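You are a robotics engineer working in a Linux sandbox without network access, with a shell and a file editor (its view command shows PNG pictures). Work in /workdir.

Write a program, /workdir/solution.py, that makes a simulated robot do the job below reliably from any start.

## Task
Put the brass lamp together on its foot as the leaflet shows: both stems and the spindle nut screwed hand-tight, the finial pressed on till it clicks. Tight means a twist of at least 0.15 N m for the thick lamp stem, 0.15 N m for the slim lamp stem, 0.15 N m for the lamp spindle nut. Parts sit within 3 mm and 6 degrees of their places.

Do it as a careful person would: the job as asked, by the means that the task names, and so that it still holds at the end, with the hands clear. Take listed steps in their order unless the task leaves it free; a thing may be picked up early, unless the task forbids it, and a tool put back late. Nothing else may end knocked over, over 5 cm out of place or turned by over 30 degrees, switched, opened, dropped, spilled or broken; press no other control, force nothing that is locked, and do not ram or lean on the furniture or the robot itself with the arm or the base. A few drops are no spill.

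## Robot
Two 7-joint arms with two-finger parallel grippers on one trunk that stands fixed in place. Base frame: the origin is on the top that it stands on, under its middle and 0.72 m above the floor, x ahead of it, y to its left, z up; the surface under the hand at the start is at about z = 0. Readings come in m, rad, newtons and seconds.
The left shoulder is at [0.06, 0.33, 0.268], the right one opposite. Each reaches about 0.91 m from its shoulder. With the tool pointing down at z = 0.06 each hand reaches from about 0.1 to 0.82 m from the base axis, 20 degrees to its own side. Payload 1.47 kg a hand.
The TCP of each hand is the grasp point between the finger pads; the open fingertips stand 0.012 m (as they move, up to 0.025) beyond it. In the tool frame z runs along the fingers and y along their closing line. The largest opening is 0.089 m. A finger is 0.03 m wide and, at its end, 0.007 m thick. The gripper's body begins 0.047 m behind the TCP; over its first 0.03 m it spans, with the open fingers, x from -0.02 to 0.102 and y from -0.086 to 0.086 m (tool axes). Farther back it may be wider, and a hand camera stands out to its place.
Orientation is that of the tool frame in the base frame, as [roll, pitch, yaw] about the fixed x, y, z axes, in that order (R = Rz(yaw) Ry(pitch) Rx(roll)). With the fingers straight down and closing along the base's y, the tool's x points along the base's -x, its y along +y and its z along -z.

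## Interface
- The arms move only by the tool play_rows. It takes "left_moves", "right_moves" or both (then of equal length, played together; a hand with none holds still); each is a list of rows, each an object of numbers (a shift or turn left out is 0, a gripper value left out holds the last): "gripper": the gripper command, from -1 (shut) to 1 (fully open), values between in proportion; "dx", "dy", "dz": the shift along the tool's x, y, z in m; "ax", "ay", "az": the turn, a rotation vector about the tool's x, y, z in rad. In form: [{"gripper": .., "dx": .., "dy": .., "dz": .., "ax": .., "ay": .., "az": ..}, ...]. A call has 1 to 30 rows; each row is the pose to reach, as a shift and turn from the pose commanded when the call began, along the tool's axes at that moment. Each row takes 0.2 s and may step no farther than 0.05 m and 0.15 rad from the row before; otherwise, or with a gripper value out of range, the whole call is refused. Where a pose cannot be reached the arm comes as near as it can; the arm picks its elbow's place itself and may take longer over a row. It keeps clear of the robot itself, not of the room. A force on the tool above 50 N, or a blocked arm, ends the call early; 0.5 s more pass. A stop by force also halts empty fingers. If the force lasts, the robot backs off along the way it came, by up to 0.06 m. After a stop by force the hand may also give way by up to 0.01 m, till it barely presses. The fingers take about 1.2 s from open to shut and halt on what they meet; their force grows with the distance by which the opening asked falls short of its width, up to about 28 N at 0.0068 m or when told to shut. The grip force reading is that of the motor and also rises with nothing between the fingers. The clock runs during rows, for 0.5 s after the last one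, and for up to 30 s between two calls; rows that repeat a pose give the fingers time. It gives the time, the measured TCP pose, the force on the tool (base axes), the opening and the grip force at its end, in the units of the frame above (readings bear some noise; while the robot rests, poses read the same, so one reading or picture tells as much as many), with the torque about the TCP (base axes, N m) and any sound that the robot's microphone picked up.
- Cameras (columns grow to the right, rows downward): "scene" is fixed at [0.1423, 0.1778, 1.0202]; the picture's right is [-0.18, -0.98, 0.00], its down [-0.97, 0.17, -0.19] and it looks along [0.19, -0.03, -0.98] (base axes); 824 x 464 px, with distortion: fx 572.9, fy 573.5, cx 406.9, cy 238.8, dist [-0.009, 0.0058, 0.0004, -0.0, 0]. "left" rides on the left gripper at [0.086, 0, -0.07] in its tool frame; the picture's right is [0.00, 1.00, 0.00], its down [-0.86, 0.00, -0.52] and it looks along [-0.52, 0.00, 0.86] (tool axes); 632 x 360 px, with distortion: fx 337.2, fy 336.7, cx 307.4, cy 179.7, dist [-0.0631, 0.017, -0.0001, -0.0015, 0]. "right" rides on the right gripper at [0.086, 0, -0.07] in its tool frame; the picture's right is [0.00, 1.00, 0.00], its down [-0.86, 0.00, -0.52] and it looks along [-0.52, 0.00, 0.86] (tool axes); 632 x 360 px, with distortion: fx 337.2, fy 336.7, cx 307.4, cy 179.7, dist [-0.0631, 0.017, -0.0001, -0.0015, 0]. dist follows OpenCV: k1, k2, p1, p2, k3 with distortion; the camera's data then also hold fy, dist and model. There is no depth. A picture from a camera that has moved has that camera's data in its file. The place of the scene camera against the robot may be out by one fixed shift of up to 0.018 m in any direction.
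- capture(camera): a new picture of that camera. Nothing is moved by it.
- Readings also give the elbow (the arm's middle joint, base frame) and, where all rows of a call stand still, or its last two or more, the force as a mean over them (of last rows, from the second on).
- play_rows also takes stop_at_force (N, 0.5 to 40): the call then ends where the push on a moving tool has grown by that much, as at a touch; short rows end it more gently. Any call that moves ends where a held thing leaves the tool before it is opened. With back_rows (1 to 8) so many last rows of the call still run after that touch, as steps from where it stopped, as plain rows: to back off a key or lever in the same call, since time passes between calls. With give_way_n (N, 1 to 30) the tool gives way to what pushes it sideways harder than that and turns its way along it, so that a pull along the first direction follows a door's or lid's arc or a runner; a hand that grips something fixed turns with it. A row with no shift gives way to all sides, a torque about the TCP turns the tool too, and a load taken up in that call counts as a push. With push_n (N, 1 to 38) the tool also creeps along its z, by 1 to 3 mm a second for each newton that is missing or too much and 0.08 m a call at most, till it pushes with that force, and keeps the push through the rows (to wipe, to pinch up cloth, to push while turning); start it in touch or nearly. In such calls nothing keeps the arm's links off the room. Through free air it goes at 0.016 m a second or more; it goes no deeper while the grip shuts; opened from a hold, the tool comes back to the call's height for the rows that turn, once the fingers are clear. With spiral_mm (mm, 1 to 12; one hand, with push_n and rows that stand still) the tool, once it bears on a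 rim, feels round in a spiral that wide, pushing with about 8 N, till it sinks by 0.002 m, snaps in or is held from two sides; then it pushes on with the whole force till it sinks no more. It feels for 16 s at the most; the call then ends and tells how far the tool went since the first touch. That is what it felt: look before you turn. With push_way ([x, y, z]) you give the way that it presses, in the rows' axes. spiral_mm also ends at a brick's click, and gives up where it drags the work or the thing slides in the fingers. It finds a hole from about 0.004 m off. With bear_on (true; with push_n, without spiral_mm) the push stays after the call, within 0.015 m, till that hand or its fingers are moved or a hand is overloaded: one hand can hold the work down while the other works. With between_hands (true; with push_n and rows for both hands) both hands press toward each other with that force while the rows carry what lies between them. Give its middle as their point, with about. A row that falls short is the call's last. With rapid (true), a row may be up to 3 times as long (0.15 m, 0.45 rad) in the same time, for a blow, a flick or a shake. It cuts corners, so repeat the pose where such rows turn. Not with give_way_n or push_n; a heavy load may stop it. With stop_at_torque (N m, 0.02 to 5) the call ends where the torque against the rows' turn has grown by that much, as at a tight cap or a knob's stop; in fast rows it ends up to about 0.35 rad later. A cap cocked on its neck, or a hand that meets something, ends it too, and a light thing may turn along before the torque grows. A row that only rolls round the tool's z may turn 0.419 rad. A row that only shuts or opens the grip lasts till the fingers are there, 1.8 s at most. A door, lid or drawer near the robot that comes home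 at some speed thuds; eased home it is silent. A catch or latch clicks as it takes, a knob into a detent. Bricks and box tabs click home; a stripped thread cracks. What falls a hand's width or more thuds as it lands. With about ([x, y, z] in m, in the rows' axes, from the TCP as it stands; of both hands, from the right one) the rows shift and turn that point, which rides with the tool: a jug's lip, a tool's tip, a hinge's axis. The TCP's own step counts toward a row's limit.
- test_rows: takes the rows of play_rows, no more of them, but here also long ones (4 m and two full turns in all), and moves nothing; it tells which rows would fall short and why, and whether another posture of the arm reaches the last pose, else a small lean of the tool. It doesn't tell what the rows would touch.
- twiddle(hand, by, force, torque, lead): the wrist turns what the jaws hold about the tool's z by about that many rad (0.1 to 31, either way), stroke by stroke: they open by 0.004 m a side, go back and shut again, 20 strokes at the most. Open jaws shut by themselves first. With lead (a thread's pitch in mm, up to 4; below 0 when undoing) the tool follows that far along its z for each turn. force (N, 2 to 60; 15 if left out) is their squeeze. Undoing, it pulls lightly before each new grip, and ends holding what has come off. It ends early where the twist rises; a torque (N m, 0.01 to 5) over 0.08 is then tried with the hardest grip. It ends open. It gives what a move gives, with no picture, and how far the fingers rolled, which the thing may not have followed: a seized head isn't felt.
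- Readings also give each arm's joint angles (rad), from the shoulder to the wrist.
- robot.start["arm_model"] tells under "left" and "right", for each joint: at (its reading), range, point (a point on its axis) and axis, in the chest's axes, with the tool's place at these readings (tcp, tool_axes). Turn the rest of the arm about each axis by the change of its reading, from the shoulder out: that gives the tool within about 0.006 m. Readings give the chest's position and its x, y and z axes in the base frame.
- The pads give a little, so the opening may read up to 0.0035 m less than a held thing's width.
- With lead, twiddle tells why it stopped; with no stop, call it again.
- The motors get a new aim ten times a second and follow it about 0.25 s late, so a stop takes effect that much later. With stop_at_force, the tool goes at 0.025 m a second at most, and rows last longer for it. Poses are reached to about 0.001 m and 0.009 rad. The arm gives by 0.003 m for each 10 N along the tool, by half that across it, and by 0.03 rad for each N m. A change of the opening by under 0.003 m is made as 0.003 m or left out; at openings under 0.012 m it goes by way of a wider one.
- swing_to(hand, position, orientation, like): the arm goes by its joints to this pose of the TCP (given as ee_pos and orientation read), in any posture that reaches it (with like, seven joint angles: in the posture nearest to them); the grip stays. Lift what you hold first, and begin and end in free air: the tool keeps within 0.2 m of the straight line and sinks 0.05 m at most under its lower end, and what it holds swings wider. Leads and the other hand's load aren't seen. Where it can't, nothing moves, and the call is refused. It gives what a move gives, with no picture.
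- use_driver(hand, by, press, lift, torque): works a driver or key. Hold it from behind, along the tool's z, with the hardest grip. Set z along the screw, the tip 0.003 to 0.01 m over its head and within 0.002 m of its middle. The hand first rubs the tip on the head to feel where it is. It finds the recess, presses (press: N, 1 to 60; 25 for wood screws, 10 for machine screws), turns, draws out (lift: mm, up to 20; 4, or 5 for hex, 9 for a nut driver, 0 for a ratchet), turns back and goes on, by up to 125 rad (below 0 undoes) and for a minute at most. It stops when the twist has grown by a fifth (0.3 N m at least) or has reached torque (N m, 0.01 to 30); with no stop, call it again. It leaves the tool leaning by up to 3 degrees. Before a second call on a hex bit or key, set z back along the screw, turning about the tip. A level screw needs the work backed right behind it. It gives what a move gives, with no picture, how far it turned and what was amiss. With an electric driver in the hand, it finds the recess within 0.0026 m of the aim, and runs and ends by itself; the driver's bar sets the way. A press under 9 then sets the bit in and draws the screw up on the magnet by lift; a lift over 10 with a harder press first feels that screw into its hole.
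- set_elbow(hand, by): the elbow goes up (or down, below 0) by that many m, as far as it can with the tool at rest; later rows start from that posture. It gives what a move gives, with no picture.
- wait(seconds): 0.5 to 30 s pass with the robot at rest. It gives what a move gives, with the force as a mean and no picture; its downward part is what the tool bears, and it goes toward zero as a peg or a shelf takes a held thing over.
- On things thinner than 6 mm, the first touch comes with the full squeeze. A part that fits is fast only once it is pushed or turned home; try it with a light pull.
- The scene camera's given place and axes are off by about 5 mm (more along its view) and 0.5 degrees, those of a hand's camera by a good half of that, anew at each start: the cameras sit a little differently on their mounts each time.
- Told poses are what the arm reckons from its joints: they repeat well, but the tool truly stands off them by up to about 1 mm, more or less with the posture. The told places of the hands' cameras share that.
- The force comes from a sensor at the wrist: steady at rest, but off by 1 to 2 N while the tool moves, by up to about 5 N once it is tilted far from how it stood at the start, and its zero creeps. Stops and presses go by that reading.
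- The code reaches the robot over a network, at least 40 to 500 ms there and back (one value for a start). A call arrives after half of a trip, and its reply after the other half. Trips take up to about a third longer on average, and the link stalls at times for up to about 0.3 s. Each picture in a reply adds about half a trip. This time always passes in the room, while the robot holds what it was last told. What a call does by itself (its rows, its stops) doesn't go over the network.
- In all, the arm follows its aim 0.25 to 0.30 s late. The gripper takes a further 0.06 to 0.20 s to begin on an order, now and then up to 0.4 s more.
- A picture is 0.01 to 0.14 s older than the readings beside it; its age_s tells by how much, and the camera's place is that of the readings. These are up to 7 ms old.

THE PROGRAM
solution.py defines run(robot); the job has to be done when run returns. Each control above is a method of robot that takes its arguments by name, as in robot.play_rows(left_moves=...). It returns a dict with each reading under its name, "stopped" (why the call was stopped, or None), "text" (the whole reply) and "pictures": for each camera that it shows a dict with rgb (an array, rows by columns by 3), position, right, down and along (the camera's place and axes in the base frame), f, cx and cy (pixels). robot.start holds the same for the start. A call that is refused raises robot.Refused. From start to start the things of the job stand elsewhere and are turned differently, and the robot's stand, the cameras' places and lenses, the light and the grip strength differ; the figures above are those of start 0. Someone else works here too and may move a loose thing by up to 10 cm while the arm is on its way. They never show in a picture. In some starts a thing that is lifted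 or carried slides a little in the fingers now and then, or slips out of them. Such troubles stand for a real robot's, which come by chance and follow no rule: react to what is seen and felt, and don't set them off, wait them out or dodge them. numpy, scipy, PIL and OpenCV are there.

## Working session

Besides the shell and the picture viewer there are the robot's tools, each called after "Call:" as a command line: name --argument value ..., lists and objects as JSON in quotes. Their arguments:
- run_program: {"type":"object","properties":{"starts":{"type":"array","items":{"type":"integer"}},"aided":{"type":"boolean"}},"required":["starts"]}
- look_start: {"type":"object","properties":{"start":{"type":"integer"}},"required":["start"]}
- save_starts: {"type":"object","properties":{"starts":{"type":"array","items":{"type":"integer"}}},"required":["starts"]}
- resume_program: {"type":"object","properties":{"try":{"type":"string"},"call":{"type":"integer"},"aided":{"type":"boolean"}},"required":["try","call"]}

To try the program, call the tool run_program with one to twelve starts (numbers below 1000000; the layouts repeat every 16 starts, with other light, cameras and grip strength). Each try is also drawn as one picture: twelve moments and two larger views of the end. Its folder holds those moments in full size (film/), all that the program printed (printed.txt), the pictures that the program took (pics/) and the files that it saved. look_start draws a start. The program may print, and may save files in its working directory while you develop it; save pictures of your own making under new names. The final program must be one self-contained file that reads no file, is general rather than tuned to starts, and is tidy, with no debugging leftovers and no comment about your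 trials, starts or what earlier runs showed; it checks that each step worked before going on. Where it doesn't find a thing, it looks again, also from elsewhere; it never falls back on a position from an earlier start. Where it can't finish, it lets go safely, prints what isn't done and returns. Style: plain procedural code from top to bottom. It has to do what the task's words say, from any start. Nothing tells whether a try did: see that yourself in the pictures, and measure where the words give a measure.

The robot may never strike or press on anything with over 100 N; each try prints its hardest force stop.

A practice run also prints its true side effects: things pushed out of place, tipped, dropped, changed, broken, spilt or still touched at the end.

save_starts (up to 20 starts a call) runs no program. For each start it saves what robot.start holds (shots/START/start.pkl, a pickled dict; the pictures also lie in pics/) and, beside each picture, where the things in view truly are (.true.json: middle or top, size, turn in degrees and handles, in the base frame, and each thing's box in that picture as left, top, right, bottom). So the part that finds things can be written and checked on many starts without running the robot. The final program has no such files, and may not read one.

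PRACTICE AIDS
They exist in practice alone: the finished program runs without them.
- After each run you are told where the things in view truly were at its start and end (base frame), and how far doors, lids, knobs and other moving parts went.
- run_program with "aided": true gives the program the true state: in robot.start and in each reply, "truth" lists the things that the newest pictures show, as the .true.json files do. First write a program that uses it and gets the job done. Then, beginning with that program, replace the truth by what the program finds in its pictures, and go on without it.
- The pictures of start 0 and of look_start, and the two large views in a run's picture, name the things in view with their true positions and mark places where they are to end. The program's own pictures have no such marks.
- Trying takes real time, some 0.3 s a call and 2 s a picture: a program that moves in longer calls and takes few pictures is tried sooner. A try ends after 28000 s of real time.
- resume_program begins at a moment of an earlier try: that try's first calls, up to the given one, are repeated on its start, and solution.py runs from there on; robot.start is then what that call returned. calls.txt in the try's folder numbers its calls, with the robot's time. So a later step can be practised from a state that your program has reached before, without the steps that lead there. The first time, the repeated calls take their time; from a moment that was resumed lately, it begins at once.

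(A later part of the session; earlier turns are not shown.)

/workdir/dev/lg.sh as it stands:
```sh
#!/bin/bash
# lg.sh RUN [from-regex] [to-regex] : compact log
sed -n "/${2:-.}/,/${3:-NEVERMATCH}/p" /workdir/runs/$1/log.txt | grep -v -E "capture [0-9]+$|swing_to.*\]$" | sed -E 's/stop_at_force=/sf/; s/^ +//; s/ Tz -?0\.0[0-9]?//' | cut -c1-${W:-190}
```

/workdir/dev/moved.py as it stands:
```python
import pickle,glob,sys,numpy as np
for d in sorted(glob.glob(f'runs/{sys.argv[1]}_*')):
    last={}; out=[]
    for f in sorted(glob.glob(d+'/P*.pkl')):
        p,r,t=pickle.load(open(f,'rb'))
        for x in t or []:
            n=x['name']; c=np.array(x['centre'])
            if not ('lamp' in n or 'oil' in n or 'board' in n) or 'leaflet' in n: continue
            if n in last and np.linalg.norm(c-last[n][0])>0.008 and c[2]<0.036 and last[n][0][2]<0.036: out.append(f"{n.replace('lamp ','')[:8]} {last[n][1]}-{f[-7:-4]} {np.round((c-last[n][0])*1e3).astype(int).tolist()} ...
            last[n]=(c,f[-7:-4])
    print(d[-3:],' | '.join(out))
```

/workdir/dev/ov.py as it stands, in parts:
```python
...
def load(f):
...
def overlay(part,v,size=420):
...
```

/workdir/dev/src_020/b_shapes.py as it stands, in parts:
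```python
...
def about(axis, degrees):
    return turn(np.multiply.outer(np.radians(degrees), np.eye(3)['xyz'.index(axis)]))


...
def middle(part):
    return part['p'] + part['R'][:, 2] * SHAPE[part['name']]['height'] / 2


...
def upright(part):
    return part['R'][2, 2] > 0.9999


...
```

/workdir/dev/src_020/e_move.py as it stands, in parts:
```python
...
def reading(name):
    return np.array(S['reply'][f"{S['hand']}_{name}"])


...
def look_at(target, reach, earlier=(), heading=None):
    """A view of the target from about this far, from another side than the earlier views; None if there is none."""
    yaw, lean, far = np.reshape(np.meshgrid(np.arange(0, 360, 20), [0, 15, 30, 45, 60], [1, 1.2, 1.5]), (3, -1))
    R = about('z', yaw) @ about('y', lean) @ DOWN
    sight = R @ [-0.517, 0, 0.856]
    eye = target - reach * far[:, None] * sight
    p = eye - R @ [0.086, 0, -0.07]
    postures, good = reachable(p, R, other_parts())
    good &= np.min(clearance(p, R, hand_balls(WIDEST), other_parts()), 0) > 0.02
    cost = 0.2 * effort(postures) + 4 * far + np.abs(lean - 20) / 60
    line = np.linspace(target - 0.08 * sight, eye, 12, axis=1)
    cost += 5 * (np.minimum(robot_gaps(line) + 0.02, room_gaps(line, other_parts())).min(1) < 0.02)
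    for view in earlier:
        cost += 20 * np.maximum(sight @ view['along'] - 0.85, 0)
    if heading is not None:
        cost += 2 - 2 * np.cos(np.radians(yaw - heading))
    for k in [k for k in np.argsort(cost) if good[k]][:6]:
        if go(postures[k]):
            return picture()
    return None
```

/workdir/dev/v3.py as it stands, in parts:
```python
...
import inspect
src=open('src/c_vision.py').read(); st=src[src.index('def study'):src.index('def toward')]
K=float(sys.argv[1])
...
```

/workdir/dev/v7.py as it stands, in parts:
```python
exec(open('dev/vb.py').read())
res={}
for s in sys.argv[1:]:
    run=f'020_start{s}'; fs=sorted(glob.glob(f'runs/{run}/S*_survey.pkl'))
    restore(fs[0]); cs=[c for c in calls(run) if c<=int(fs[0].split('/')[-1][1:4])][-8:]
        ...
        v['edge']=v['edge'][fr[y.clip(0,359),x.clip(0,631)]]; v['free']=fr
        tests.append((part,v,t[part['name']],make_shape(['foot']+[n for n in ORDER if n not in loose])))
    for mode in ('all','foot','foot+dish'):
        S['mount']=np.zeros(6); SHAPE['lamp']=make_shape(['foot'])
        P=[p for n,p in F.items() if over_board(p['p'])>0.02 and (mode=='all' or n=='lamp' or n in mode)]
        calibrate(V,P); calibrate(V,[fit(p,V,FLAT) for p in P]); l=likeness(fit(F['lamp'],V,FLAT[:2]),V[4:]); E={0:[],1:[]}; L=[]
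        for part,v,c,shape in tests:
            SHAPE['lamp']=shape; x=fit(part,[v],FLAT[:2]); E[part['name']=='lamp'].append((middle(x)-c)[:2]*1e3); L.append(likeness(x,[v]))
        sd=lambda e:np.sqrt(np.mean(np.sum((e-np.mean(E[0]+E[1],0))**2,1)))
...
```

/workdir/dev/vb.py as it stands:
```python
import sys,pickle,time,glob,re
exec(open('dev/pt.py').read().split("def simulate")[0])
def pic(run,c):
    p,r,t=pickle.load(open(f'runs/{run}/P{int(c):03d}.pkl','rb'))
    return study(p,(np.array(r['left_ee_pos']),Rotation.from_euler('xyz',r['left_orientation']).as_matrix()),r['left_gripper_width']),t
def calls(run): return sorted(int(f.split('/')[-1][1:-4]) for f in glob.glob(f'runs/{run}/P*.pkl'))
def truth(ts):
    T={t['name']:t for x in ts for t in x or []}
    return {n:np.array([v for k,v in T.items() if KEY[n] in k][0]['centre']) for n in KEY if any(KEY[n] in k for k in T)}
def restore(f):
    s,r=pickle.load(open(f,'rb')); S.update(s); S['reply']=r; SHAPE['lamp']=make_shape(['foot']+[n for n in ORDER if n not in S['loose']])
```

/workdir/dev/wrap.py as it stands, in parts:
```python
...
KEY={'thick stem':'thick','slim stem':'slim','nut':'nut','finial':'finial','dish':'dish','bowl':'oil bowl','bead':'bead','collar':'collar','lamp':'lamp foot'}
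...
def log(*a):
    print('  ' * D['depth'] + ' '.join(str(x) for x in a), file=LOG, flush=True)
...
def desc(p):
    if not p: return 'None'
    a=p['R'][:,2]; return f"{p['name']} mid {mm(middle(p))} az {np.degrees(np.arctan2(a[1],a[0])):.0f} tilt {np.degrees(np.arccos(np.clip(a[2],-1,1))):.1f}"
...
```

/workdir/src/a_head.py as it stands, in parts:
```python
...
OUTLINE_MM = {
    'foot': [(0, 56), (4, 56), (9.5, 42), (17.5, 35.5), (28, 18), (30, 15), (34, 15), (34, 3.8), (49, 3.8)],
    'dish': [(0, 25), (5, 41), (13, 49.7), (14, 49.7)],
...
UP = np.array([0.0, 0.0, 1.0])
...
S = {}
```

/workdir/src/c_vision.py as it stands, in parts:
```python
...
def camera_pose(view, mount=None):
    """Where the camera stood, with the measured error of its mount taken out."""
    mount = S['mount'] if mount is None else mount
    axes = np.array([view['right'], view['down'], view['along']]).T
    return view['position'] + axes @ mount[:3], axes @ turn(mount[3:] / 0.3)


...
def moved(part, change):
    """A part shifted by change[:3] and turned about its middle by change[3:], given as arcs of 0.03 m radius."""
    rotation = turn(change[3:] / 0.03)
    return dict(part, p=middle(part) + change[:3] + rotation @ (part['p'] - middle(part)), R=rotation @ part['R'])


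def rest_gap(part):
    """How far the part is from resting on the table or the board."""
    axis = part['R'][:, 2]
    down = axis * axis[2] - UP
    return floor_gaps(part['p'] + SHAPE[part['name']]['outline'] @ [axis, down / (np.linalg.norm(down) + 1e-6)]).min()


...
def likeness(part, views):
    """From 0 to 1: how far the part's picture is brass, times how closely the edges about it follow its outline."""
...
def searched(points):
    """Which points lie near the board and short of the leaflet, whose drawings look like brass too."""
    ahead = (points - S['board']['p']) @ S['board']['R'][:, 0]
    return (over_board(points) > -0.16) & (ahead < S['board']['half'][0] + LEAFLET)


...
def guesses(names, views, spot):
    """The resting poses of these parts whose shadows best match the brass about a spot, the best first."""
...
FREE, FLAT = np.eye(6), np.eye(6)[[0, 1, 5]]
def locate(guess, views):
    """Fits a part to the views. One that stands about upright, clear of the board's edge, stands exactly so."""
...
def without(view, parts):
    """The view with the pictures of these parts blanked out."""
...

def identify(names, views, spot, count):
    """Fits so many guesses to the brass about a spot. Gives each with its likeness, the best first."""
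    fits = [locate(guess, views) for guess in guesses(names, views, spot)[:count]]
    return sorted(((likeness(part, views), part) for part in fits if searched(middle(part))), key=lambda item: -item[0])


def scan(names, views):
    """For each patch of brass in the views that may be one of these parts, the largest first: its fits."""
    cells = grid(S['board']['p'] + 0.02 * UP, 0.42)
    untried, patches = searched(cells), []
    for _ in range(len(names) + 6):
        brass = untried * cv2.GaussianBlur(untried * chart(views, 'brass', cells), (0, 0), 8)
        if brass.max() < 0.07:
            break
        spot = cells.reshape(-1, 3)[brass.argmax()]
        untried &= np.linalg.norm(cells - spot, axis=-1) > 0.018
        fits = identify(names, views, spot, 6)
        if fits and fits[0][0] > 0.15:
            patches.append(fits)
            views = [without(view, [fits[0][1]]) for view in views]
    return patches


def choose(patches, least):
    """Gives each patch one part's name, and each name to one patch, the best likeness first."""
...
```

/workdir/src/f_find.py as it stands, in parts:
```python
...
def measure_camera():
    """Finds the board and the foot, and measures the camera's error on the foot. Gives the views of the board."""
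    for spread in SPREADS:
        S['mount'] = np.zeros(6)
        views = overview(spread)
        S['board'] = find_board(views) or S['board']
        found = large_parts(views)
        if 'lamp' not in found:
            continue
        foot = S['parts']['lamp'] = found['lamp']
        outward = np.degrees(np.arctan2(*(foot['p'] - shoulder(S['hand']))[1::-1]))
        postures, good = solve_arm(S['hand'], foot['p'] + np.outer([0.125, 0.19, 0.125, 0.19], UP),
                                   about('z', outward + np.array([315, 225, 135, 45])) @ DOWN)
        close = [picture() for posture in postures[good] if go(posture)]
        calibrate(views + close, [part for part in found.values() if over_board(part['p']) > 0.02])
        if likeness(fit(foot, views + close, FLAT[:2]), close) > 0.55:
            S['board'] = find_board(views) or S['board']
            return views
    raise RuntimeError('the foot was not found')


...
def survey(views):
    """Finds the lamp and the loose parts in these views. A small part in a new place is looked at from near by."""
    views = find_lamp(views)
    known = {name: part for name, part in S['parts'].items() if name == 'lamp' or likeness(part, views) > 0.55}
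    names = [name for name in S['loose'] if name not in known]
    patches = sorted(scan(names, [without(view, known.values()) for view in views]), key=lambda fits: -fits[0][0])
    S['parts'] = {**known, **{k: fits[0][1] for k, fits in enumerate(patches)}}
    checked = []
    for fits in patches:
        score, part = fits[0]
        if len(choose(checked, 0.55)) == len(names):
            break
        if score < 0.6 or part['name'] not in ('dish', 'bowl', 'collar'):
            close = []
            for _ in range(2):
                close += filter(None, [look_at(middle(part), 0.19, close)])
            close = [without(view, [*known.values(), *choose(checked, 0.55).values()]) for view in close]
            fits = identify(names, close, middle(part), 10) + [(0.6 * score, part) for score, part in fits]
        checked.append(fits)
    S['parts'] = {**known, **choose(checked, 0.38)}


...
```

```bash
cd /workdir; python3 -c "
import json,glob
t=json.load(open(glob.glob('shots/0/pics/*scene*.true.json')[0])); t=t if isinstance(t,list) else list(t.values())[0]
for x in t: print({k:v for k,v in x.items() if k in ('name','size')})" | grep -i -E "lamp|bowl" ; sed -e "s/for mode in ('all','foot','foot+dish'):/for mode in ('0,0','0.6,0','0,1.5','0.4,1'):\n        dr,dh=eval(mode); OUTLINE_MM['foot'][:2]=[(0,56+dr),(4+dh,56+dr)]/; s/(mode=='all' or n=='lamp' or n in mode)/True/; s/make_shape(\['foot'\]+\[n for n in ORDER if n not in loose\])))/['foot']+[n for n in ORDER if n not in loose]))/; s/SHAPE\['lamp'\]=shape;/SHAPE['lamp']=make_shape(shape);/" dev/v7.py > dev/v8.py; (python3 dev/v8.py 114 116 119 > /tmp/a & python3 dev/v8.py 118 124 127 > /tmp/b; wait); cat /tmp/a /tmp/b | sed -E "s/ +/ /g; s/'//g"
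```

```text
114 0,0 [-0.6 -4.2 3.3 -1.6 0.3 0.6] close 0.68 like 0.79 take 1.18 lamp 0.84 rms 1.90
114 0.6,0 [-0.6 -3.9 2.1 -1.3 0.3 0.9] close 0.76 like 0.80 take 1.30 lamp 1.22 rms 2.11
114 0,1.5 [-0.5 -4.2 2.9 -1.6 0.2 0.8] close 0.88 like 0.81 take 1.21 lamp 0.69 rms 1.84
114 0.4,1 [-0.6 -4. 2.1 -1.4 0.3 1. ] close 0.86 like 0.81 take 1.27 lamp 1.02 rms 2.00
116 0,0 [ 0. 0.6 -5.5 -0.6 2.5 -1.2] close 0.83 like 0.79 take 0.78 lamp 0.69 rms 1.48
116 0.6,0 [-0.1 1.2 -6.9 -0. 2.5 -1.2] close 0.88 like 0.80 take 0.82 lamp 1.11 rms 1.40
116 0,1.5 [ 0. 1.1 -6.2 -0.3 2.5 -1.2] close 0.93 like 0.81 take 0.61 lamp 0.57 rms 1.35
116 0.4,1 [-0. 1.3 -6.9 -0. 2.5 -1.2] close 0.93 like 0.81 take 0.69 lamp 0.89 rms 1.31
119 0,0 [-1.7 4.2 3. -0.1 0.6 -1.1] close 0.82 like 0.81 take 1.00 lamp 0.85 rms 1.10
119 0.6,0 [-1.8 5.1 1.2 0.6 0.7 -1.1] close 0.85 like 0.80 take 1.08 lamp 1.58 rms 1.40
119 0,1.5 [-1.5 4.6 2.2 -0.1 0.5 -1.1] close 0.92 like 0.83 take 0.89 lamp 0.89 rms 1.03
119 0.4,1 [-1.6 4.9 1.3 0.3 0.6 -1.1] close 0.91 like 0.81 take 1.00 lamp 1.35 rms 1.25
118 0,0 [-0. -4.7 -1.7 -1.6 1.4 0.2] close 0.91 like 0.77 take 1.53 lamp 0.78 rms 1.76
118 0.6,0 [-0.2 -4.2 -3.2 -1.2 1.5 0.1] close 0.94 like 0.80 take 1.50 lamp 1.20 rms 1.97
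118 0,1.5 [-0.2 -3.9 -2.5 -1.2 1.5 0.2] close 0.95 like 0.81 take 1.09 lamp 0.78 rms 1.67
118 0.4,1 [-0.2 -3.8 -3.2 -1.1 1.5 0.2] close 0.94 like 0.82 take 1.21 lamp 1.05 rms 1.85
124 0,0 [-0.9 -0.8 -0.4 0.5 -0.4 0.2] close 0.80 like 0.86 take 1.22 lamp 1.64 rms 1.70
124 0.6,0 [-0.8 -0.3 -1.9 1.1 -0.5 0.2] close 0.89 like 0.79 take 1.56 lamp 2.37 rms 2.09
124 0,1.5 [-0.8 -0.7 -0.9 0.4 -0.5 0.3] close 0.94 like 0.87 take 1.18 lamp 1.41 rms 1.63
124 0.4,1 [-0.8 -0.4 -1.8 0.8 -0.5 0.3] close 0.93 like 0.82 take 1.39 lamp 1.95 rms 1.88
127 0,0 [-0.4 1.3 -0.9 0.4 -1.1 -0.4] close 0.74 like 0.81 take 0.69 lamp 0.64 rms 1.12
127 0.6,0 [-0.4 1.6 -2.2 0.8 -1.1 -0.4] close 0.84 like 0.81 take 0.87 lamp 1.14 rms 1.35
127 0,1.5 [-0.4 1.4 -1.3 0.4 -1.2 -0.4] close 0.92 like 0.83 take 0.66 lamp 0.56 rms 1.07
127 0.4,1 [-0.4 1.5 -2. 0.6 -1.1 -0.4] close 0.90 like 0.82 take 0.80 lamp 0.94 rms 1.23Traceback (most recent call last):
  File "<string>", line 4, in <module>
    for x in t: print({k:v for k,v in x.items() if k in ('name','size')})
             ^
TypeError: 'float' object is not iterable
```

```bash
cd /workdir; sed -i "s/'foot': \[(0, 56), (4, 56), (9.5, 42)/'foot': [(0, 56), (5.7, 56), (9.5, 42)/" src/a_head.py; sed -i "s/FLAT\[:2\]), close) > 0.55/FLAT[:2]), close) > 0.5/" src/f_find.py; cat > dev/v9.py <<'X'
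exec(open('dev/vb.py').read())
rng=np.random.default_rng(0)
for s in sys.argv[1:]:
    run=f'020_start{s}'; L=open(f'runs/{run}/log.txt').read(); fs=sorted(glob.glob(f'runs/{run}/S*_survey.pkl')); o=''; t0=time.process_time(); k=0
    for f,seg in zip(fs,re.findall(r'> survey(.*?)< survey',L,re.S)):
        restore(f); groups={}
        for c in re.findall(r'(\d+) capture',seg):
            v,t=pic(run,c); t=truth([t]); eye,ax=camera_pose(v); t={n:p for n,p in t.items() if n in S['loose']}
            if not t: continue
            n=min(t,key=lambda n:np.linalg.norm(np.cross(t[n]-eye,ax[:,2])))
            if np.linalg.norm(np.cross(t[n]-eye,ax[:,2]))<0.04: groups.setdefault(n,[]).append((without(v,[S['parts']['lamp']]),t[n]))
        for n,g in groups.items():
            V=[v for v,_ in g][:2]; fits=identify(S['loose'],V,g[0][1]+rng.normal(0,0.005,3),10); k+=1
            own=[(sc,p) for sc,p in fits if p['name']==n]; oth=[(sc,p) for sc,p in fits if p['name']!=n]
            e=np.linalg.norm(middle(own[0][1])-g[0][1])*1e3 if own else 99
            o+=f" {n[:3]}{len(V)}:{own[0][0] if own else 0:.2f}/{oth[0][0] if oth else 0:.2f}".replace('0.','.')+(f"(e{e:.0f} {f[-14:-11]})" if e>3.5 else '')
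    print(s,o,f'{(time.process_time()-t0)/k:.1f}s',flush=True)
X
(python3 dev/v9.py 113 114 115 116 117 > /tmp/a & python3 dev/v9.py 118 119 120 124 127 > /tmp/b; wait); cat /tmp/a /tmp/b | sed -E "s/ +/ /g; s/'//g"
```

```text
113 nut2:.80/.55 sli2:.77/.37 thi2:.85/.51 fin2:.71/.60 sli2:.83/.34 fin2:.73/.47 fin2:.74/.48 sli2:.83/.39 thi2:.84/.51 nut2:.84/.57 fin2:.76/.49 1.6s
114 thi2:.80/.44 sli2:.82/.27 nut2:.73/.48 bea2:.70/.38 fin2:.89/.53 fin2:.82/.46 nut2:.63/.50 1.4s
115 sli2:.86/.36 nut2:.81/.63 bea2:.77/.57 fin2:.84/.53 thi2:.68/.38 bea2:.77/.60 thi2:.76/.42 fin2:.83/.53 1.6s
116 thi2:.82/.43 nut2:.68/.50 sli2:.86/.39 bea2:.75/.50 fin2:.55/.33(e4 113) fin2:.54/.37 fin2:.60/.43 1.8s
117 nut2:.90/.56 bea2:.80/.51 fin2:.78/.50 thi2:.51/.44(e8 037) thi2:.77/.51 nut2:.89/.57 1.7s
118 thi2:.86/.48 sli2:.81/.36 nut2:.77/.52 bea2:.78/.47 fin2:.86/.54 1.4s
119 nut2:.88/.58 sli2:.81/.37 fin2:.89/.56 thi2:.84/.41 bea2:.74/.58 nut2:.87/.55 fin2:.81/.49 thi2:.86/.49 nut2:.89/.55 bea2:.70/.44 fin2:.92/.51 1.7s
120 sli2:.81/.37 nut2:.71/.55(e4 025) thi2:.80/.45 bea2:.90/.60(e4 086) bea2:.92/.61(e11 132) fin2:.63/.32 nut2:.61/.55(e4 371) fin2:.67/.00 1.5s
124 nut2:.83/.55 sli2:.91/.45 bea2:.80/.44 thi2:.90/.47 fin2:.82/.49 nut2:.79/.51 thi2:.87/.52 thi2:.75/.47 1.6s
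127 nut2:.87/.56 sli2:.88/.45 bea2:.89/.47 fin2:.94/.56 thi2:.87/.47 sli2:.86/.36 nut2:.79/.44 1.6s
```

```bash
cd /workdir; cat > dev/v10.py <<'X'
exec(open('dev/vb.py').read())
exec("def overlay"+open('dev/ov.py').read().split("def overlay")[1].split("if __name__")[0])
out=[]
for s,snap,n in [(117,37,'thick stem'),(120,132,'bead'),(120,371,'nut'),(116,113,'finial')]:
    run=f'020_start{s}'; L=open(f'runs/{run}/log.txt').read(); fs=sorted(glob.glob(f'runs/{run}/S*_survey.pkl'))
    f,seg=[(f,seg) for f,seg in zip(fs,re.findall(r'> survey(.*?)< survey',L,re.S)) if f'S{snap:03d}' in f][0]; restore(f); g=[]
    for c in re.findall(r'(\d+) capture',seg):
        v,t=pic(run,c); tt=[x for x in t if KEY[n] in x['name']]; t=truth([t]); eye,ax=camera_pose(v)
        if n in t and np.linalg.norm(np.cross(t[n]-eye,ax[:,2]))<0.04: g.append((without(v,[S['parts']['lamp']]),t[n],tt[0].get('tilt')))
    V=[x[0] for x in g][:2]; fits=identify([n],V,g[0][1],10)
    print(s,n,[(x[1],x[2]) for x in g],[(round(float(sc),2),desc(p)) for sc,p in fits]); p=fits[0][1]
    for k in range(2): p=locate(p,V); print('   again',round(float(likeness(p,V)),2),desc(p))
    out+=[overlay(fits[0][1],v,300) for v in V]
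cv2.imwrite('pics/ov.png',np.vstack([np.hstack(out[i:i+4]) for i in range(0,len(out),4)]))
X
python3 dev/v10.py
```

```text
117 thick stem [(array([0.444, 0.008, 0.022]), 80), (array([0.444, 0.008, 0.022]), 80)] [(0.61, '[457 -28  16] az -66 tilt 98'), (0.51, '[440   4  14] az 119 tilt 96'), (0.18, '[450  -9  48] az 0 tilt 0')]
   again 0.6 [457 -28  16] az -66 tilt 98
   again 0.6 [457 -28  16] az -66 tilt 98
120 bead [(array([0.175, 0.363, 0.019]), 0), (array([0.175, 0.363, 0.019]), 0)] [(0.92, '[171 360  10] az 0 tilt 0'), (0.78, '[183 364  29] az 22 tilt 80'), (0.78, '[183 364  29] az 22 tilt 80'), (0.76, '[183 365  29] az 15 tilt 78'), (0.75, '[183 365  29] az 15 tilt 78')]
   again 0.92 [171 360  10] az 0 tilt 0
   again 0.92 [171 360  10] az 0 tilt 0
120 nut [(array([0.154, 0.186, 0.014]), 115), (array([0.154, 0.186, 0.014]), 115)] [(0.61, '[155 182  15] az -132 tilt 82'), (0.53, '[160 180  23] az -19 tilt 33'), (0.5, '[161 190  12] az 44 tilt 89'), (0.41, '[161 180  23] az -89 tilt 44'), (0.35, '[161 188  16] az 97 tilt 131')]
   again 0.61 [155 183  14] az -133 tilt 83
   again 0.61 [155 183  14] az -132 tilt 83
116 finial [(array([0.538, 0.274, 0.01 ]), 115), (array([0.538, 0.274, 0.01 ]), 115)] [(0.55, '[541 276  10] az 21 tilt 112'), (0.38, '[534 273  22] az 0 tilt 0'), (0.31, '[525 272  12] az -171 tilt 92'), (0.3, '[530 266  11] az -106 tilt 106'), (0.27, '[537 282  15] az 63 tilt 81')]
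   again 0.55 [541 276  10] az 21 tilt 111
   again 0.55 [541 276  10] az 21 tilt 111
```

View /workdir/pics/ov.png

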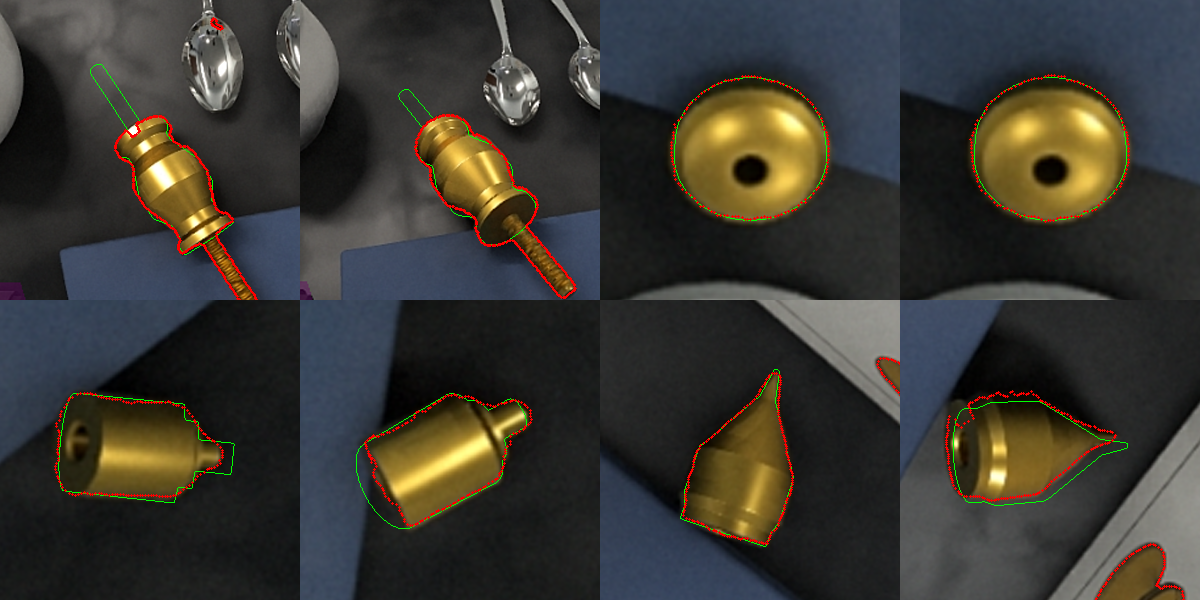

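```bash
cd /workdir; cat > dev/v11.py <<'X'
exec(open('dev/vb.py').read())
rng=np.random.default_rng(0); _fit=fit; MODE=[0]
def fit(part,views,ways,slack=0.01,resting=False):
    if resting and MODE[0]==1: part=_fit(part,views,ways,slack)
    if resting and MODE[0]==2:
        return max([_fit(part,views,ways,slack,True),_fit(_fit(part,views,ways,slack),views,ways,slack,True)],key=lambda p:likeness(p,views))
    return _fit(part,views,ways,slack,resting)
R=[]
for s in sys.argv[1:]:
    run=f'020_start{s}'; L=open(f'runs/{run}/log.txt').read(); fs=sorted(glob.glob(f'runs/{run}/S*_survey.pkl')); seen=set()
    for i,(f,seg) in enumerate(zip(fs,re.findall(r'> survey(.*?)< survey',L,re.S))):
        restore(f); groups={}; c0=int(f.split('/')[-1][1:4]); cs=[x for x in calls(run) if x<=c0]; cs=cs[-8:-4] if i==0 else cs[-4:]; O=None
        for c in re.findall(r'(\d+) capture',seg):
            v,t0=pic(run,c); t=truth([t0]); eye,ax=camera_pose(v); t={n:p for n,p in t.items() if n in S['loose']}
            if not t: continue
            n=min(t,key=lambda n:np.linalg.norm(np.cross(t[n]-eye,ax[:,2])))
            if np.linalg.norm(np.cross(t[n]-eye,ax[:,2]))<0.04: groups.setdefault(n,[]).append((without(v,[S['parts']['lamp']]),t[n],[x.get('tilt') for x in t0 if KEY[n] in x['name']][0]))
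        for n,g in groups.items():
            if g[0][2] in (0,90) and g[0][1][0]>0.2 and rng.random()<0.7: continue
            O=O or [without(pic(run,c)[0],[S['parts']['lamp']]) for c in cs]
            V=[x[0] for x in g][:2]; spot=g[0][1]+rng.normal(0,0.005,3); o=''; row=[]
            for m,W in ((0,V),(1,V),(0,V+O),(1,V+O)):
                MODE[0]=m; sc,p=identify([n],W,spot,4)[0]; e=np.linalg.norm(middle(p)-g[0][1])*1e3; dt=np.degrees(np.arccos(np.clip(p['R'][2,2],-1,1)))-g[0][2]
                o+=f' | {sc:.2f} e{e:.1f} t{dt:+.0f}'; row+=[sc,min(e,10),min(abs(dt),15)]
            R.append(row)
            if max(row[1::3])>3 or max(row[2::3])>5: print(s,c0,n[:5],g[0][2],o,flush=True)
print(len(R),np.round(np.mean(R,0).reshape(4,3),2).tolist())
X
(python3 dev/v11.py 113 114 115 116 117 > /tmp/a & python3 dev/v11.py 118 119 120 124 127 > /tmp/b; wait); cat /tmp/a /tmp/b | sed -E "s/ +/ /g; s/'//g"
```

```text
116 113 finia 115 | 0.55 e3.6 t-4 | 0.55 e3.4 t-1 | 0.61 e1.2 t-2 | 0.67 e1.7 t-1
116 309 finia 115 | 0.55 e3.4 t-4 | 0.67 e2.3 t-1 | 0.70 e1.7 t-1 | 0.71 e1.7 t-1
116 328 finia 115 | 0.60 e2.7 t-15 | 0.61 e2.6 t-13 | 0.57 e1.6 t-4 | 0.56 e1.4 t-3
117 37 nut 93 | 0.90 e3.4 t+3 | 0.90 e3.4 t+3 | 0.87 e3.4 t+3 | 0.87 e3.4 t+3
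117 37 thick 80 | 0.50 e9.0 t+16 | 0.83 e2.7 t-1 | 0.59 e5.2 t+3 | 0.60 e2.6 t+1
117 74 thick 80 | 0.75 e3.2 t+1 | 0.75 e5.0 t+3 | 0.76 e2.7 t+0 | 0.76 e2.5 t+0
117 312 nut 93 | 0.89 e3.1 t+4 | 0.89 e3.1 t+4 | 0.79 e3.0 t+4 | 0.79 e3.0 t+4
25 [[0.76, 2.4, 2.62], [0.78, 2.17, 1.74], [0.76, 1.97, 1.44], [0.77, 1.87, 1.26]]
119 62 bead 37 | 0.74 e3.2 t+9 | 0.74 e3.2 t+9 | 0.68 e3.3 t+10 | 0.68 e3.3 t+10
119 210 bead 26 | 0.70 e3.1 t+7 | 0.70 e3.1 t+7 | 0.64 e2.9 t+7 | 0.64 e3.0 t+7
120 25 nut 116 | 0.71 e3.6 t-6 | 0.71 e3.6 t-5 | 0.71 e3.5 t-10 | 0.72 e3.5 t-10
120 86 bead 0 | 0.90 e4.4 t+5 | 0.89 e10.7 t+0 | 0.82 e1.7 t+0 | 0.74 e12.6 t+80
120 132 bead 0 | 0.92 e10.5 t+0 | 0.92 e10.5 t+0 | 0.90 e1.6 t+8 | 0.75 e10.6 t+0
120 371 nut 115 | 0.62 e3.5 t-32 | 0.61 e3.4 t-31 | 0.60 e3.5 t-30 | 0.60 e3.6 t-31
124 25 nut 90 | 0.83 e1.8 t-5 | 0.83 e1.8 t-5 | 0.84 e1.5 t-3 | 0.84 e1.5 t-3
127 25 nut 90 | 0.87 e1.9 t-6 | 0.87 e1.9 t-6 | 0.86 e1.7 t-4 | 0.86 e1.7 t-4
127 25 bead 0 | 0.89 e1.2 t+8 | 0.89 e1.2 t+8 | 0.80 e0.6 t+0 | 0.80 e0.6 t+0
23 [[0.81, 2.31, 3.37], [0.81, 2.56, 2.99], [0.8, 1.75, 3.11], [0.79, 2.46, 3.32]]
```

```bash
cd /workdir; cat > /tmp/t.py <<'X'
exec(open('dev/vb.py').read())
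run='020_start120'; restore(f'runs/{run}/S371_survey.pkl'); L=open(f'runs/{run}/log.txt').read(); cs=[c for c in calls(run) if 355<c<385]; print(cs,S['board'])
V=[without(pic(run,c)[0],[S['parts']['lamp']]) for c in cs[1:7]]
for tilt in (90,100,110,120):
    R=about('z',-138)@about('y',tilt); g={'name':'nut','R':R,'p':np.array([0.154,0.186,0.014])-R[:,2]*0.02}
    for W in (V[4:],V):
        a=fit(g,W,FREE,[0.02,0.02,0.01,0.02,0.02,0.02]); b=locate(a,W); print(tilt,len(W),desc(a),f'{likeness(a,W):.2f} rest {rest_gap(a)*1e3:.1f}',desc(b),f'{likeness(b,W):.2f}')
X
python3 /tmp/t.py
```

```text
[357, 362, 365, 368, 371, 375, 378, 382] {'p': array([0.34200001, 0.223     , 0.        ]), 'R': array([[1., 0., 0.],
       [0., 1., 0.],
       [0., 0., 1.]]), 'half': array([0.169, 0.214])}
90 2 [152 185   8] az -129 tilt 78 0.74 rest -8.3 [155 183  14] az -133 tilt 84 0.61
90 6 [154 183  13] az -131 tilt 80 0.62 rest -2.9 [155 182  14] az -133 tilt 83 0.61
100 2 [152 185   8] az -145 tilt 106 0.84 rest -6.0 [154 183  14] az -147 tilt 108 0.65
100 6 [153 184  10] az -151 tilt 114 0.79 rest -3.4 [154 183  13] az -147 tilt 108 0.74
110 2 [152 185   8] az -145 tilt 106 0.83 rest -6.0 [154 182  14] az -149 tilt 110 0.65
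110 6 [153 184  10] az -151 tilt 114 0.79 rest -3.4 [154 183  13] az -147 tilt 108 0.74
120 2 [152 185   8] az -150 tilt 113 0.84 rest -6.3 [153 184  10] az -146 tilt 107 0.77
120 6 [153 184  10] az -151 tilt 114 0.79 rest -3.4 [154 183  13] az -148 tilt 108 0.75
```

```bash
cd /workdir; python3 - <<'X'
s=open('src/c_vision.py').read()
a=s.index('def identify'); b=s.index('def scan')
s=s[:a]+'''def rated(poses, views):
    """Fits each of the guessed poses to the views, and gives them with their likeness, the best first."""
    fits = [locate(guess, views) for guess in poses]
    return sorted(((likeness(part, views), part) for part in fits if searched(middle(part))), key=lambda item: -item[0])


def identify(names, views, spot):
    """Fits for the brass about a spot; among them leaning ones, as a part may rest on its tip or the board's edge."""
    fits = rated(guesses(names, views, spot)[:7], views)
    return fits + rated([moved(part, np.r_[0, 0, 0, np.cross(arc * UP, part['R'][:, 2])])
                         for _, part in fits[:2] if not upright(part) for arc in (-0.011, 0.011)], views)


'''+s[b:]
s=s.replace("fits = identify(names, views, spot, 6)","fits = rated(guesses(names, views, spot)[:4], views)")
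open('src/c_vision.py','w').write(s)
s=open('src/f_find.py').read()
s=s.replace("""            close = [without(view, [*known.values(), *choose(checked, 0.55).values()]) for view in close]
            fits = identify(names, close, middle(part), 10) + [(0.6 * score, part) for score, part in fits]
""","""            others = [*known.values(), *choose(checked, 0.55).values()]
            fits = identify(names, [without(view, others) for view in views + close], middle(part))
""").replace("choose(checked, 0.38)","choose(checked, 0.4)")
open('src/f_find.py','w').write(s)
s=open('src/e_move.py').read()
s=s.replace("""        cost += 20 * np.maximum(sight @ view['along'] - 0.85, 0)
""","""        cost += 20 * np.maximum(sight @ view['along'] - 0.85, 0)
        good &= sight @ view['along'] < 0.96
""")
open('src/e_move.py','w').write(s)
X
cat > dev/v12.py <<'X'
# whole survey offline, close views replayed from the saved ones
exec(open('dev/vb.py').read())
for s in sys.argv[1:]:
    run=f'020_start{s}'; L=open(f'runs/{run}/log.txt').read(); fs=sorted(glob.glob(f'runs/{run}/S*_survey.pkl'))
    for i,(f,seg) in enumerate(zip(fs,re.findall(r'> survey(.*?)< survey',L,re.S))):
        restore(f); c0=int(f.split('/')[-1][1:4]); cs=[x for x in calls(run) if x<=c0]; cs=cs[-8:-4] if i==0 else cs[-4:]
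        if s=='119' and c0>430 or i and i%2==0: continue
        V,T=zip(*[pic(run,c) for c in cs]); C=[pic(run,c) for c in re.findall(r'(\d+) capture',seg)]; tl={x['name']:x.get('tilt') for t in list(T)+[c[1] for c in C] for x in t}; T=truth(list(T)+[c[1] for c in C]); looks=[0]
        def look_at(target,reach,earlier):
            looks[0]+=1
            for v,_ in C:
                eye,ax=camera_pose(v)
                if np.linalg.norm(np.cross(target-eye,ax[:,2]))<0.04 and all(v['along']@np.array(e['along'])<0.96 for e in earlier): return v
        t=time.process_time(); before=dict(S['parts']); survey(list(V)); o=''
        for n in S['loose']:
            p=S['parts'].get(n)
            if not p: o+=f' {n[:3]}:MISS'; continue
            if p is before.get(n): continue
            e=np.linalg.norm(middle(p)-T[n])*1e3; dt=np.degrees(np.arccos(np.clip(p['R'][2,2],-1,1)))-[v for k,v in tl.items() if KEY[n] in k][0]
            o+=f' {n[:3]}:{e:.0f}'+(f't{dt:+.0f}' if abs(dt)>4 else '')
        print(s,c0,f'{time.process_time()-t:.0f}s looks {looks[0]}',o,flush=True)
X
(python3 dev/v12.py 113 114 115 116 117 > /tmp/a 2>&1 & python3 dev/v12.py 118 119 120 124 127 > /tmp/b 2>&1; wait); cat /tmp/a /tmp/b | sed -E "s/ +/ /g; s/'//g"
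```

```text
113 25 22s looks 10 dis:1 thi:2 bea:1 col:1 sli:2 bow:2 nut:2 fin:3
113 62 5s looks 4 bea:1 fin:3
113 107 7s looks 4 bea:1 fin:3
113 151 7s looks 4 dis:0 thi:2 bea:1
113 254 5s looks 4 bea:2 nut:2
113 293 1s looks 2 bea:13t+73
114 49 23s looks 10 dis:3 thi:1 bea:1 col:2 sli:2 bow:2 nut:1 fin:2
114 106 1s looks 2 dis:7t-13
114 148 4s looks 2 dis:1 fin:1
115 37 20s looks 12 dis:0 thi:2 bea:1 col:1 sli:2 bow:5 nut:2 fin:3
115 80 8s looks 4 dis:1 thi:1 bea:1
115 351 2s looks 2 nut:2
115 377 2s looks 2 nut:2 fin:MISS
116 25 22s looks 10 dis:3 thi:2 bea:2 col:2 sli:2 bow:2 nut:2 fin:1
116 73 3s looks 2 fin:1
116 113 4s looks 2 fin:1
116 289 5s looks 4 sli:2 fin:3t-8
116 328 2s looks 2 sli:3
117 37 20s looks 10 dis:2 thi:3 bea:1 col:1 sli:2 bow:5 nut:3 fin:2
117 74 7s looks 4 thi:4 sli:2
117 107 3s looks 2 sli:3
117 133 4s looks 4 sli:2 nut:3t+5
117 286 2s looks 2 sli:3
117 312 5s looks 4 sli:2 nut:3t+4
118 25 21s looks 10 dis:1 thi:1 bea:1 col:1 sli:1 bow:6 nut:2 fin:2
119 25 20s looks 10 dis:1 thi:1 bea:5t+37 col:1 sli:1 bow:4 nut:1 fin:2
119 62 3s looks 2 bea:3t+10
119 210 7s looks 4 bea:3t+7 nut:2
120 25 20s looks 10 dis:2 thi:2 bea:2 col:1 sli:2 bow:4 nut:3t-10 fin:1
120 66 6s looks 4 bea:2 fin:1
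120 112 7s looks 4 bea:2 fin:1
120 158 4s looks 2 fin:2t-4
120 477 3s looks 2 fin:1
124 25 19s looks 10 dis:2 thi:2 bea:1 col:1 sli:1 bow:4 nut:2 fin:2
124 69 3s looks 2 fin:2t+5
124 109 5s looks 2 fin:2
124 215 4s looks 2 thi:1
127 25 20s looks 10 dis:1 thi:1 bea:1 col:0 sli:1 bow:4 nut:2 fin:1
127 218 3s looks 2 sli:1
127 340 2s looks 2 nut:1
```

```bash
cd /workdir; cat runs/020_start114/printed.txt | tail -5 | cut -c1-300; python3 dev/moved.py 020 | cut -c1-200; cat dev/sw.py; sed -n '/^ *48[0-9] t/p' runs/020_start114/log.txt | cut -c1-220
```

```text
The lamp is together.
loose [] calls 539 pics 79 t 1279 cpu 70 rss 186
112 
113 
114 drip dis 086-097 [-27, -88, 7] | drip dis 131-139 [7, 4, -6] | spindle  366-377 [15, 36, 0] | foot 484-495 [2, -14, 0]
115 spindle  096-105 [21, -9, 0]
116 slim ste 123-132 [-56, 31, -9]
117 
118 
119 pointed  419-428 [10, 6, 0] | blue pol 419-428 [10, 7, 0]
120 
124 
126 
127 slim ste 197-209 [-16, 2, 0] | spindle  319-331 [29, -34, -2]
import sys,pickle,glob
exec(''.join(open(f).read() for f in sorted(glob.glob('src/[a-g]_*.py'))))
np.set_printoptions(precision=2,suppress=True,linewidth=200)
s,r=pickle.load(open(sys.argv[1],'rb')); S.update(s); S['reply']=r; SHAPE['lamp']=make_shape(['foot']+[n for n in ORDER if n not in S['loose']])
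Q=[reading('joint angles')]+[np.array(eval(a)) for a in sys.argv[2:]]
for a,b in zip(Q,Q[1:]):
    q=np.linspace(a,b,12); J,_,p,R=arm_frames('left',q); L=[S['parts']['lamp']]; B=hand_balls(0.04)
    print('hand',np.round((distance(L[0],placed(B,p,R))-B[:,3]).min(1)*1e3),'arm',np.round(arm_clearance(q,L)*1e3))
    480 t1198 1xgripper-0.51 [417.2 270.9 38.9] F 0.4 0.5 -0.4 Tz 0.02 w26.9/15.8
    481 t1200 1xgripper-0.6 [417.2 270.9 38.9] F 0.4 0.4 -0.4 Tz 0.01 w26.9/26.9
    482 t1202 7xdx-12,dz-38 stop_at_force=15 [417.7 270.9 78.2] F 0.0 0.2 -1.7 Tz 0.01 w26.9/27.6
    485 t1207 swing_to [442.8 41.8 343.3] F 0.0 0.6 -2.1 Tz 0.04 w26.9/27.3 q [0.2, -0.1, -0.0, 2.2, 1.3, 1.4, -2.1]
    486 t1208 swing_to [442.6 41.2 72.2] F 0.2 0.3 -1.8 Tz 0.02 w26.9/27.7 q [0.2, 0.5, 0.0, 2.2, 1.5, 1.3, -2.7]
    487 t1210 7xdx-30,dz9.5 stop_at_force=4 [442.9 41.4 42.1] F 0.2 0.6 -1.9 Tz 0.03 w26.9/27.3
    488 t1213 21xdx-20,dz6.5 stop_at_force=3 [443.2 41.5 35.7] F -0.1 -0.3 -1.0 Tz 0.07 w26.9/27.1 STOP 10: force
    489 t1214 1xgripper-0.1 [443.2 41.5 35.7] F -0.2 0.3 -0.7 Tz 0.09 w40.0/0.1
```

```bash
cd /workdir; sed -n '/^ *47[0-9] t/,/^ *485 t/p' runs/020_start114/log.txt | cut -c1-200 | head -8; ls runs/020_start114/S4[6-9]*; python3 - <<'X'
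exec(open('dev/vb.py').read())
np.set_printoptions(precision=2,suppress=True,linewidth=200)
restore('runs/020_start114/S482_set_down.pkl'); a=reading('joint angles'); print(a)
import re
line=[l for l in open('runs/020_start114/calls.txt') if re.match(r'\s*48[4-6]\b',l)]; print(*[l[:420] for l in line])
X
sed -n '/^ *9[6-9] /,/^ *105 /p' runs/020_start115/log.txt | cut -c1-170;  sed -n '/^ *123 /,/^ *132 /p' runs/020_start116/log.txt | cut -c1-170
```

```text
    470 t1182 20xdz20 stop_at_force=3 [423.5 279.0 38.6] F 0.1 0.3 -0.9 Tz 0.0 w44.5/27.1 STOP 10: force
    471 t1183 1xgripper0.35 [423.4 279.0 38.6] F 0.0 0.6 -0.8 Tz 0.0 w59.5/0.0
    472 t1185 4xdz-50 [423.1 278.8 88.9] F 0.1 0.6 -1.0 Tz -0.02 w59.5/0.1
  < set_down None
  > take finial
    < plan_grip stand merit 5.0 w 26 lean 18 roll -0 pitch 72 of finial mid [416.0 274.5 22.3] az -60 tilt 90.0
    473 t1187 1xgripper-0.1 [423.1 278.8 88.6] F -0.2 0.5 -1.0 Tz -0.01 w39.7/0.0
    474 t1190 swing_to [426.0 257.1 95.4] F 0.1 0.2 -0.7 Tz 0.0 w39.7/0.1 q [0.2, 0.1, 0.1, 2.4, -0.3, 1.0, -0.6]
runs/020_start114/S465_set_down.pkl
runs/020_start114/S472_take.pkl
runs/020_start114/S482_set_down.pkl
runs/020_start114/S490_take.pkl
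[ 0.21  0.07  0.07  2.42 -0.28  0.91 -0.55]
484 1203.5 s capture
 485 1206.8 s swing_to
 486 1208.4 s swing_to

    96 capture 31
      like take 0.86 dish mid [482.3 377.8 16.0] az 0 tilt 0.0 truth [484.0 377.0 16.0] tilt 0
    97 t163 2xdx2.7,dy0.98,dz15 stop_at_force=8 [481.6 377.6 81.5] F 0.0 0.3 0.1 Tz 0.02 w33.1/0.1
    98 t165 8xdx-0.43,dy0.47,dz39 stop_at_force=5 [483.0 377.7 43.4] F -0.2 0.3 0.2 Tz 0.01 w33.1/0.1
    99 t167 10xdx0.63,dy-0.31,dz9.6 stop_at_force=3 [482.3 378.0 36.8] F -0.5 0.3 0.6 Tz 0.01 w33.1/0.6 STOP 9: force
    100 t169 1xgripper-0.48 [482.5 377.9 37.1] F -1.3 0.2 2.2 Tz 0.03 w26.5/16.7
    101 t171 1xgripper-0.57 [482.5 377.9 37.1] F 0.2 0.2 0.1 Tz -0.02 w26.5/22.2
    102 t173 7xdz-40 stop_at_force=15 [482.2 378.2 77.1] F -0.4 0.1 -1.8 Tz 0.01 w26.5/22.2
  < take lamp merit 5.8 w 27 lean 0 roll 0
  103 t176 swing_to [335.3 130.4 112.0] F 0.2 0.4 -1.4 Tz -0.01 w26.5/21.7 q [0.6, -0.2, 0.1, 2.7, 0.0, 0.7, 1.0]
  > sight_lamp
    105 capture 32
    123 capture 37
      like take 0.96 dish mid [427.1 371.2 16.0] az 0 tilt 0.0 truth [426.0 370.0 16.0] tilt 0
    124 t203 2xdx3.3,dy0.53,dz15 stop_at_force=8 [426.6 372.0 81.6] F -0.2 -0.3 0.3 Tz 0.01 w32.6/0.0
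    125 t205 8xdx-0.78,dy-0.46,dz39 stop_at_force=5 [427.0 370.9 43.5] F -0.2 -0.4 0.0 Tz 0.0 w32.6/0.1
    126 t208 10xdz9.7 stop_at_force=3 [427.1 370.9 36.9] F -0.2 -0.4 0.3 Tz 0.02 w32.6/0.1 STOP 8: force
    127 t210 1xgripper-0.48 [427.4 370.9 37.2] F 0.2 -0.3 0.1 Tz 0.03 w26.9/16.7
    128 t211 1xgripper-0.57 [427.5 370.9 37.2] F -0.1 -0.5 0.0 Tz 0.01 w26.9/27.7
    129 t214 7xdz-40 stop_at_force=15 [426.6 371.0 76.7] F -0.3 -0.1 -1.9 Tz 0.0 w26.9/28.0
  < take lamp merit 5.8 w 27 lean 0 roll 0
  130 t216 swing_to [328.9 127.6 111.1] F -0.1 -0.3 -1.6 Tz 0.0 w26.9/27.4 q [0.6, -0.3, 0.0, 2.7, 0.0, 0.7, 0.9]
  > sight_lamp
    132 capture 38
```

```bash
cd /workdir; W=210 dev/lg.sh 020_start119 '> put_on nut' 'withdraw' | sed -n '/> seat/,/< seat/p' | head -30; echo; W=230 dev/lg.sh 020_start118 '> put_on slim' 'put_on bowl' | sed -n '/> seat/,$p' | head -44
```

```text
> seat
399 t867 7xdx-1.7,dy1e+02,dz3.5 [299.2 328.1 252.2] F -0.2 -1.1 -1.6 w24.8/27.1 h32.8
400 t868 4xdx0.36,dz19 sf4 [299.5 327.7 233.6] F -0.4 -1.3 -1.6 w24.8/27.1 h14.2
401 t870 18xdz17 sf3 [300.1 327.3 228.0] F -0.4 -1.7 -0.3 w24.8/26.2 h8.6 STOP 8: force
402 t888 1x push_n=8 spiral_mm=4 [300.1 327.3 227.9] F -0.9 -3.8 6.9 w24.8/26.7 h8.5 the left tool went since the first touch: [0.0, 0.0, -0.0001]
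403 t889 2xdz-7.3 [299.0 328.1 230.3] F -0.5 -1.0 -2.0 w24.8/26.3 h10.9
404 t890 1xdx2.4,dy-1.5,dz-2.9,az0.01 sf4 [301.6 327.7 233.2] F -0.4 -1.5 -1.6 w24.8/26.9 h13.8
405 t892 17xdz17 sf3 [301.4 327.3 228.7] F -0.8 -1.3 -0.2 w23.9/26.1 h9.3 STOP 8: force
406 t909 1x push_n=8 spiral_mm=4 [301.5 327.2 228.4] F -2.4 0.8 7.2 w23.9/26.1 h9.0 the left tool went since the first touch: [0.0001, -0.0001, -0.0002]
407 t910 2xdz-7.3 [301.2 327.3 228.5] F 4.2 0.9 -7.0 w23.9/25.5 h9.1
408 t911 2xdx-3.7,dy2.4,dz-4.7 sf4 [300.7 326.6 228.8] F 3.8 0.9 -4.9 w23.9/25.7 h9.4 STOP 2: force
409 t929 1x push_n=8 spiral_mm=4 [301.9 327.2 228.3] F -3.1 -4.0 9.6 w23.9/26.0 h8.9 the left tool went since the first touch: [0.0002, 0.0, -0.0002]
410 t930 2xdz-7.5 [301.2 327.1 228.5] F 4.3 -3.2 -6.8 w23.9/26.3 h9.1
411 t931 2xdx-3.5,dy-1.2,dz-4.7 sf4 [300.5 327.7 228.9] F 4.1 -3.0 -4.7 w23.9/26.3 h9.5 STOP 2: force
412 t948 1x push_n=8 spiral_mm=4 [301.8 326.9 228.2] F -0.3 -0.4 6.9 w23.9/25.9 h8.8 the left tool went since the first touch: [0.0001, -0.0001, -0.0002]
413 t949 2xdz-7.7 [301.5 326.9 228.3] F 3.9 -1.1 -8.1 w23.9/25.4 h8.9
414 t950 2xdx-0.67,dy2.6,dz-4.9,az0.014 sf4 [300.3 326.3 228.9] F 4.7 -0.8 -2.5 w23.9/26.0 h9.5 STOP 2: force
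415 t968 1x push_n=8 spiral_mm=4 [301.7 326.6 228.1] F -1.3 -4.1 7.6 w23.9/26.1 h8.7 the left tool went since the first touch: [0.0001, 0.0, -0.0002]
416 t969 2xdz-7.8 [300.6 327.2 228.5] F 4.1 -3.0 -7.8 w23.9/25.7 h9.1
417 t970 2xdz-18 [298.5 327.4 240.0] F -0.4 -1.4 -23.3 w23.9/25.5 h20.6
< seat False gap 20.6 truth [298.0 327.0 223.0] tilt 0

> seat
219 t476 7xdy-1e+02 [301.2 226.8 198.5] F 0.2 0.2 -1.4 w24.4/27.1 h33.9
220 t477 5xdz20 sf4 [300.9 226.9 177.7] F 0.3 0.0 -0.8 w24.4/27.1 h13.1
221 t480 17xdz16 sf3 [301.7 225.8 169.1] F 2.8 -2.1 -2.6 w24.4/27.4 h4.5 STOP 12: force
< seat True gap 4.5 truth [301.0 226.0 169.0] tilt 0
> screw_on
222 t482 6xaz0.6 push_n=6 [301.5 225.4 168.9] F 0.8 -3.3 3.6 w24.4/27.6 h4.3
223 t541 twiddle by=31 force=15 torque=0.05 lead=1.25 [300.8 226.2 166.9] F -0.2 0.3 0.2 w37.7/0.1 h2.3 fingers rolled: 16.232 strokes: 6
224 t590 twiddle by=31 force=15 torque=0.05 lead=1.25 [300.8 225.9 165.9] F -0.2 -0.1 0.2 w37.7/0.0 h1.3 fingers rolled: 8.063 strokes: 5 stopped: the twist at the wrist rose to the torque asked for
> tighten
225 t591 1xgripper-1 [300.8 225.9 165.9] F -0.3 0.0 0.3 w24.4/28.5 h1.3
226 t592 1xaz0.03 push_n=8 [300.9 225.9 165.6] F -3.2 1.4 6.9 Tz 0.13 w24.8/27.4 h1.0
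227 t593 1xaz0.03 push_n=8 [301.0 225.8 165.5] F -3.5 1.9 7.0 Tz 0.19 w25.2/27.0 h0.9
228 t594 1xaz0.03 push_n=8 [301.1 225.8 165.6] F -4.3 2.0 7.6 Tz 0.2 w25.2/27.4 h1.0
229 t595 1xaz0.03 push_n=8 [301.1 225.8 165.5] F -5.1 2.3 9.7 Tz 0.21 w25.2/27.5 h0.9
230 t596 1xaz0.03 push_n=8 [301.2 225.8 165.5] F -4.4 1.7 7.4 Tz 0.3 w25.2/27.2 h0.9
231 t596 1xaz0.03 push_n=8 [301.2 225.8 165.6] F -4.4 1.5 7.5 Tz 0.25 w24.8/27.2 h1.0
< tighten True
< screw_on True
232 t598 1xgripper-0.12 [301.1 225.9 165.8] F 0.2 0.2 -0.1 w38.9/0.0 h-41.0
233 t600 6xdz-77 [301.3 225.6 239.6] F 0.5 0.1 0.1 w38.9/0.1
< put_on None
> put_on bowl
```

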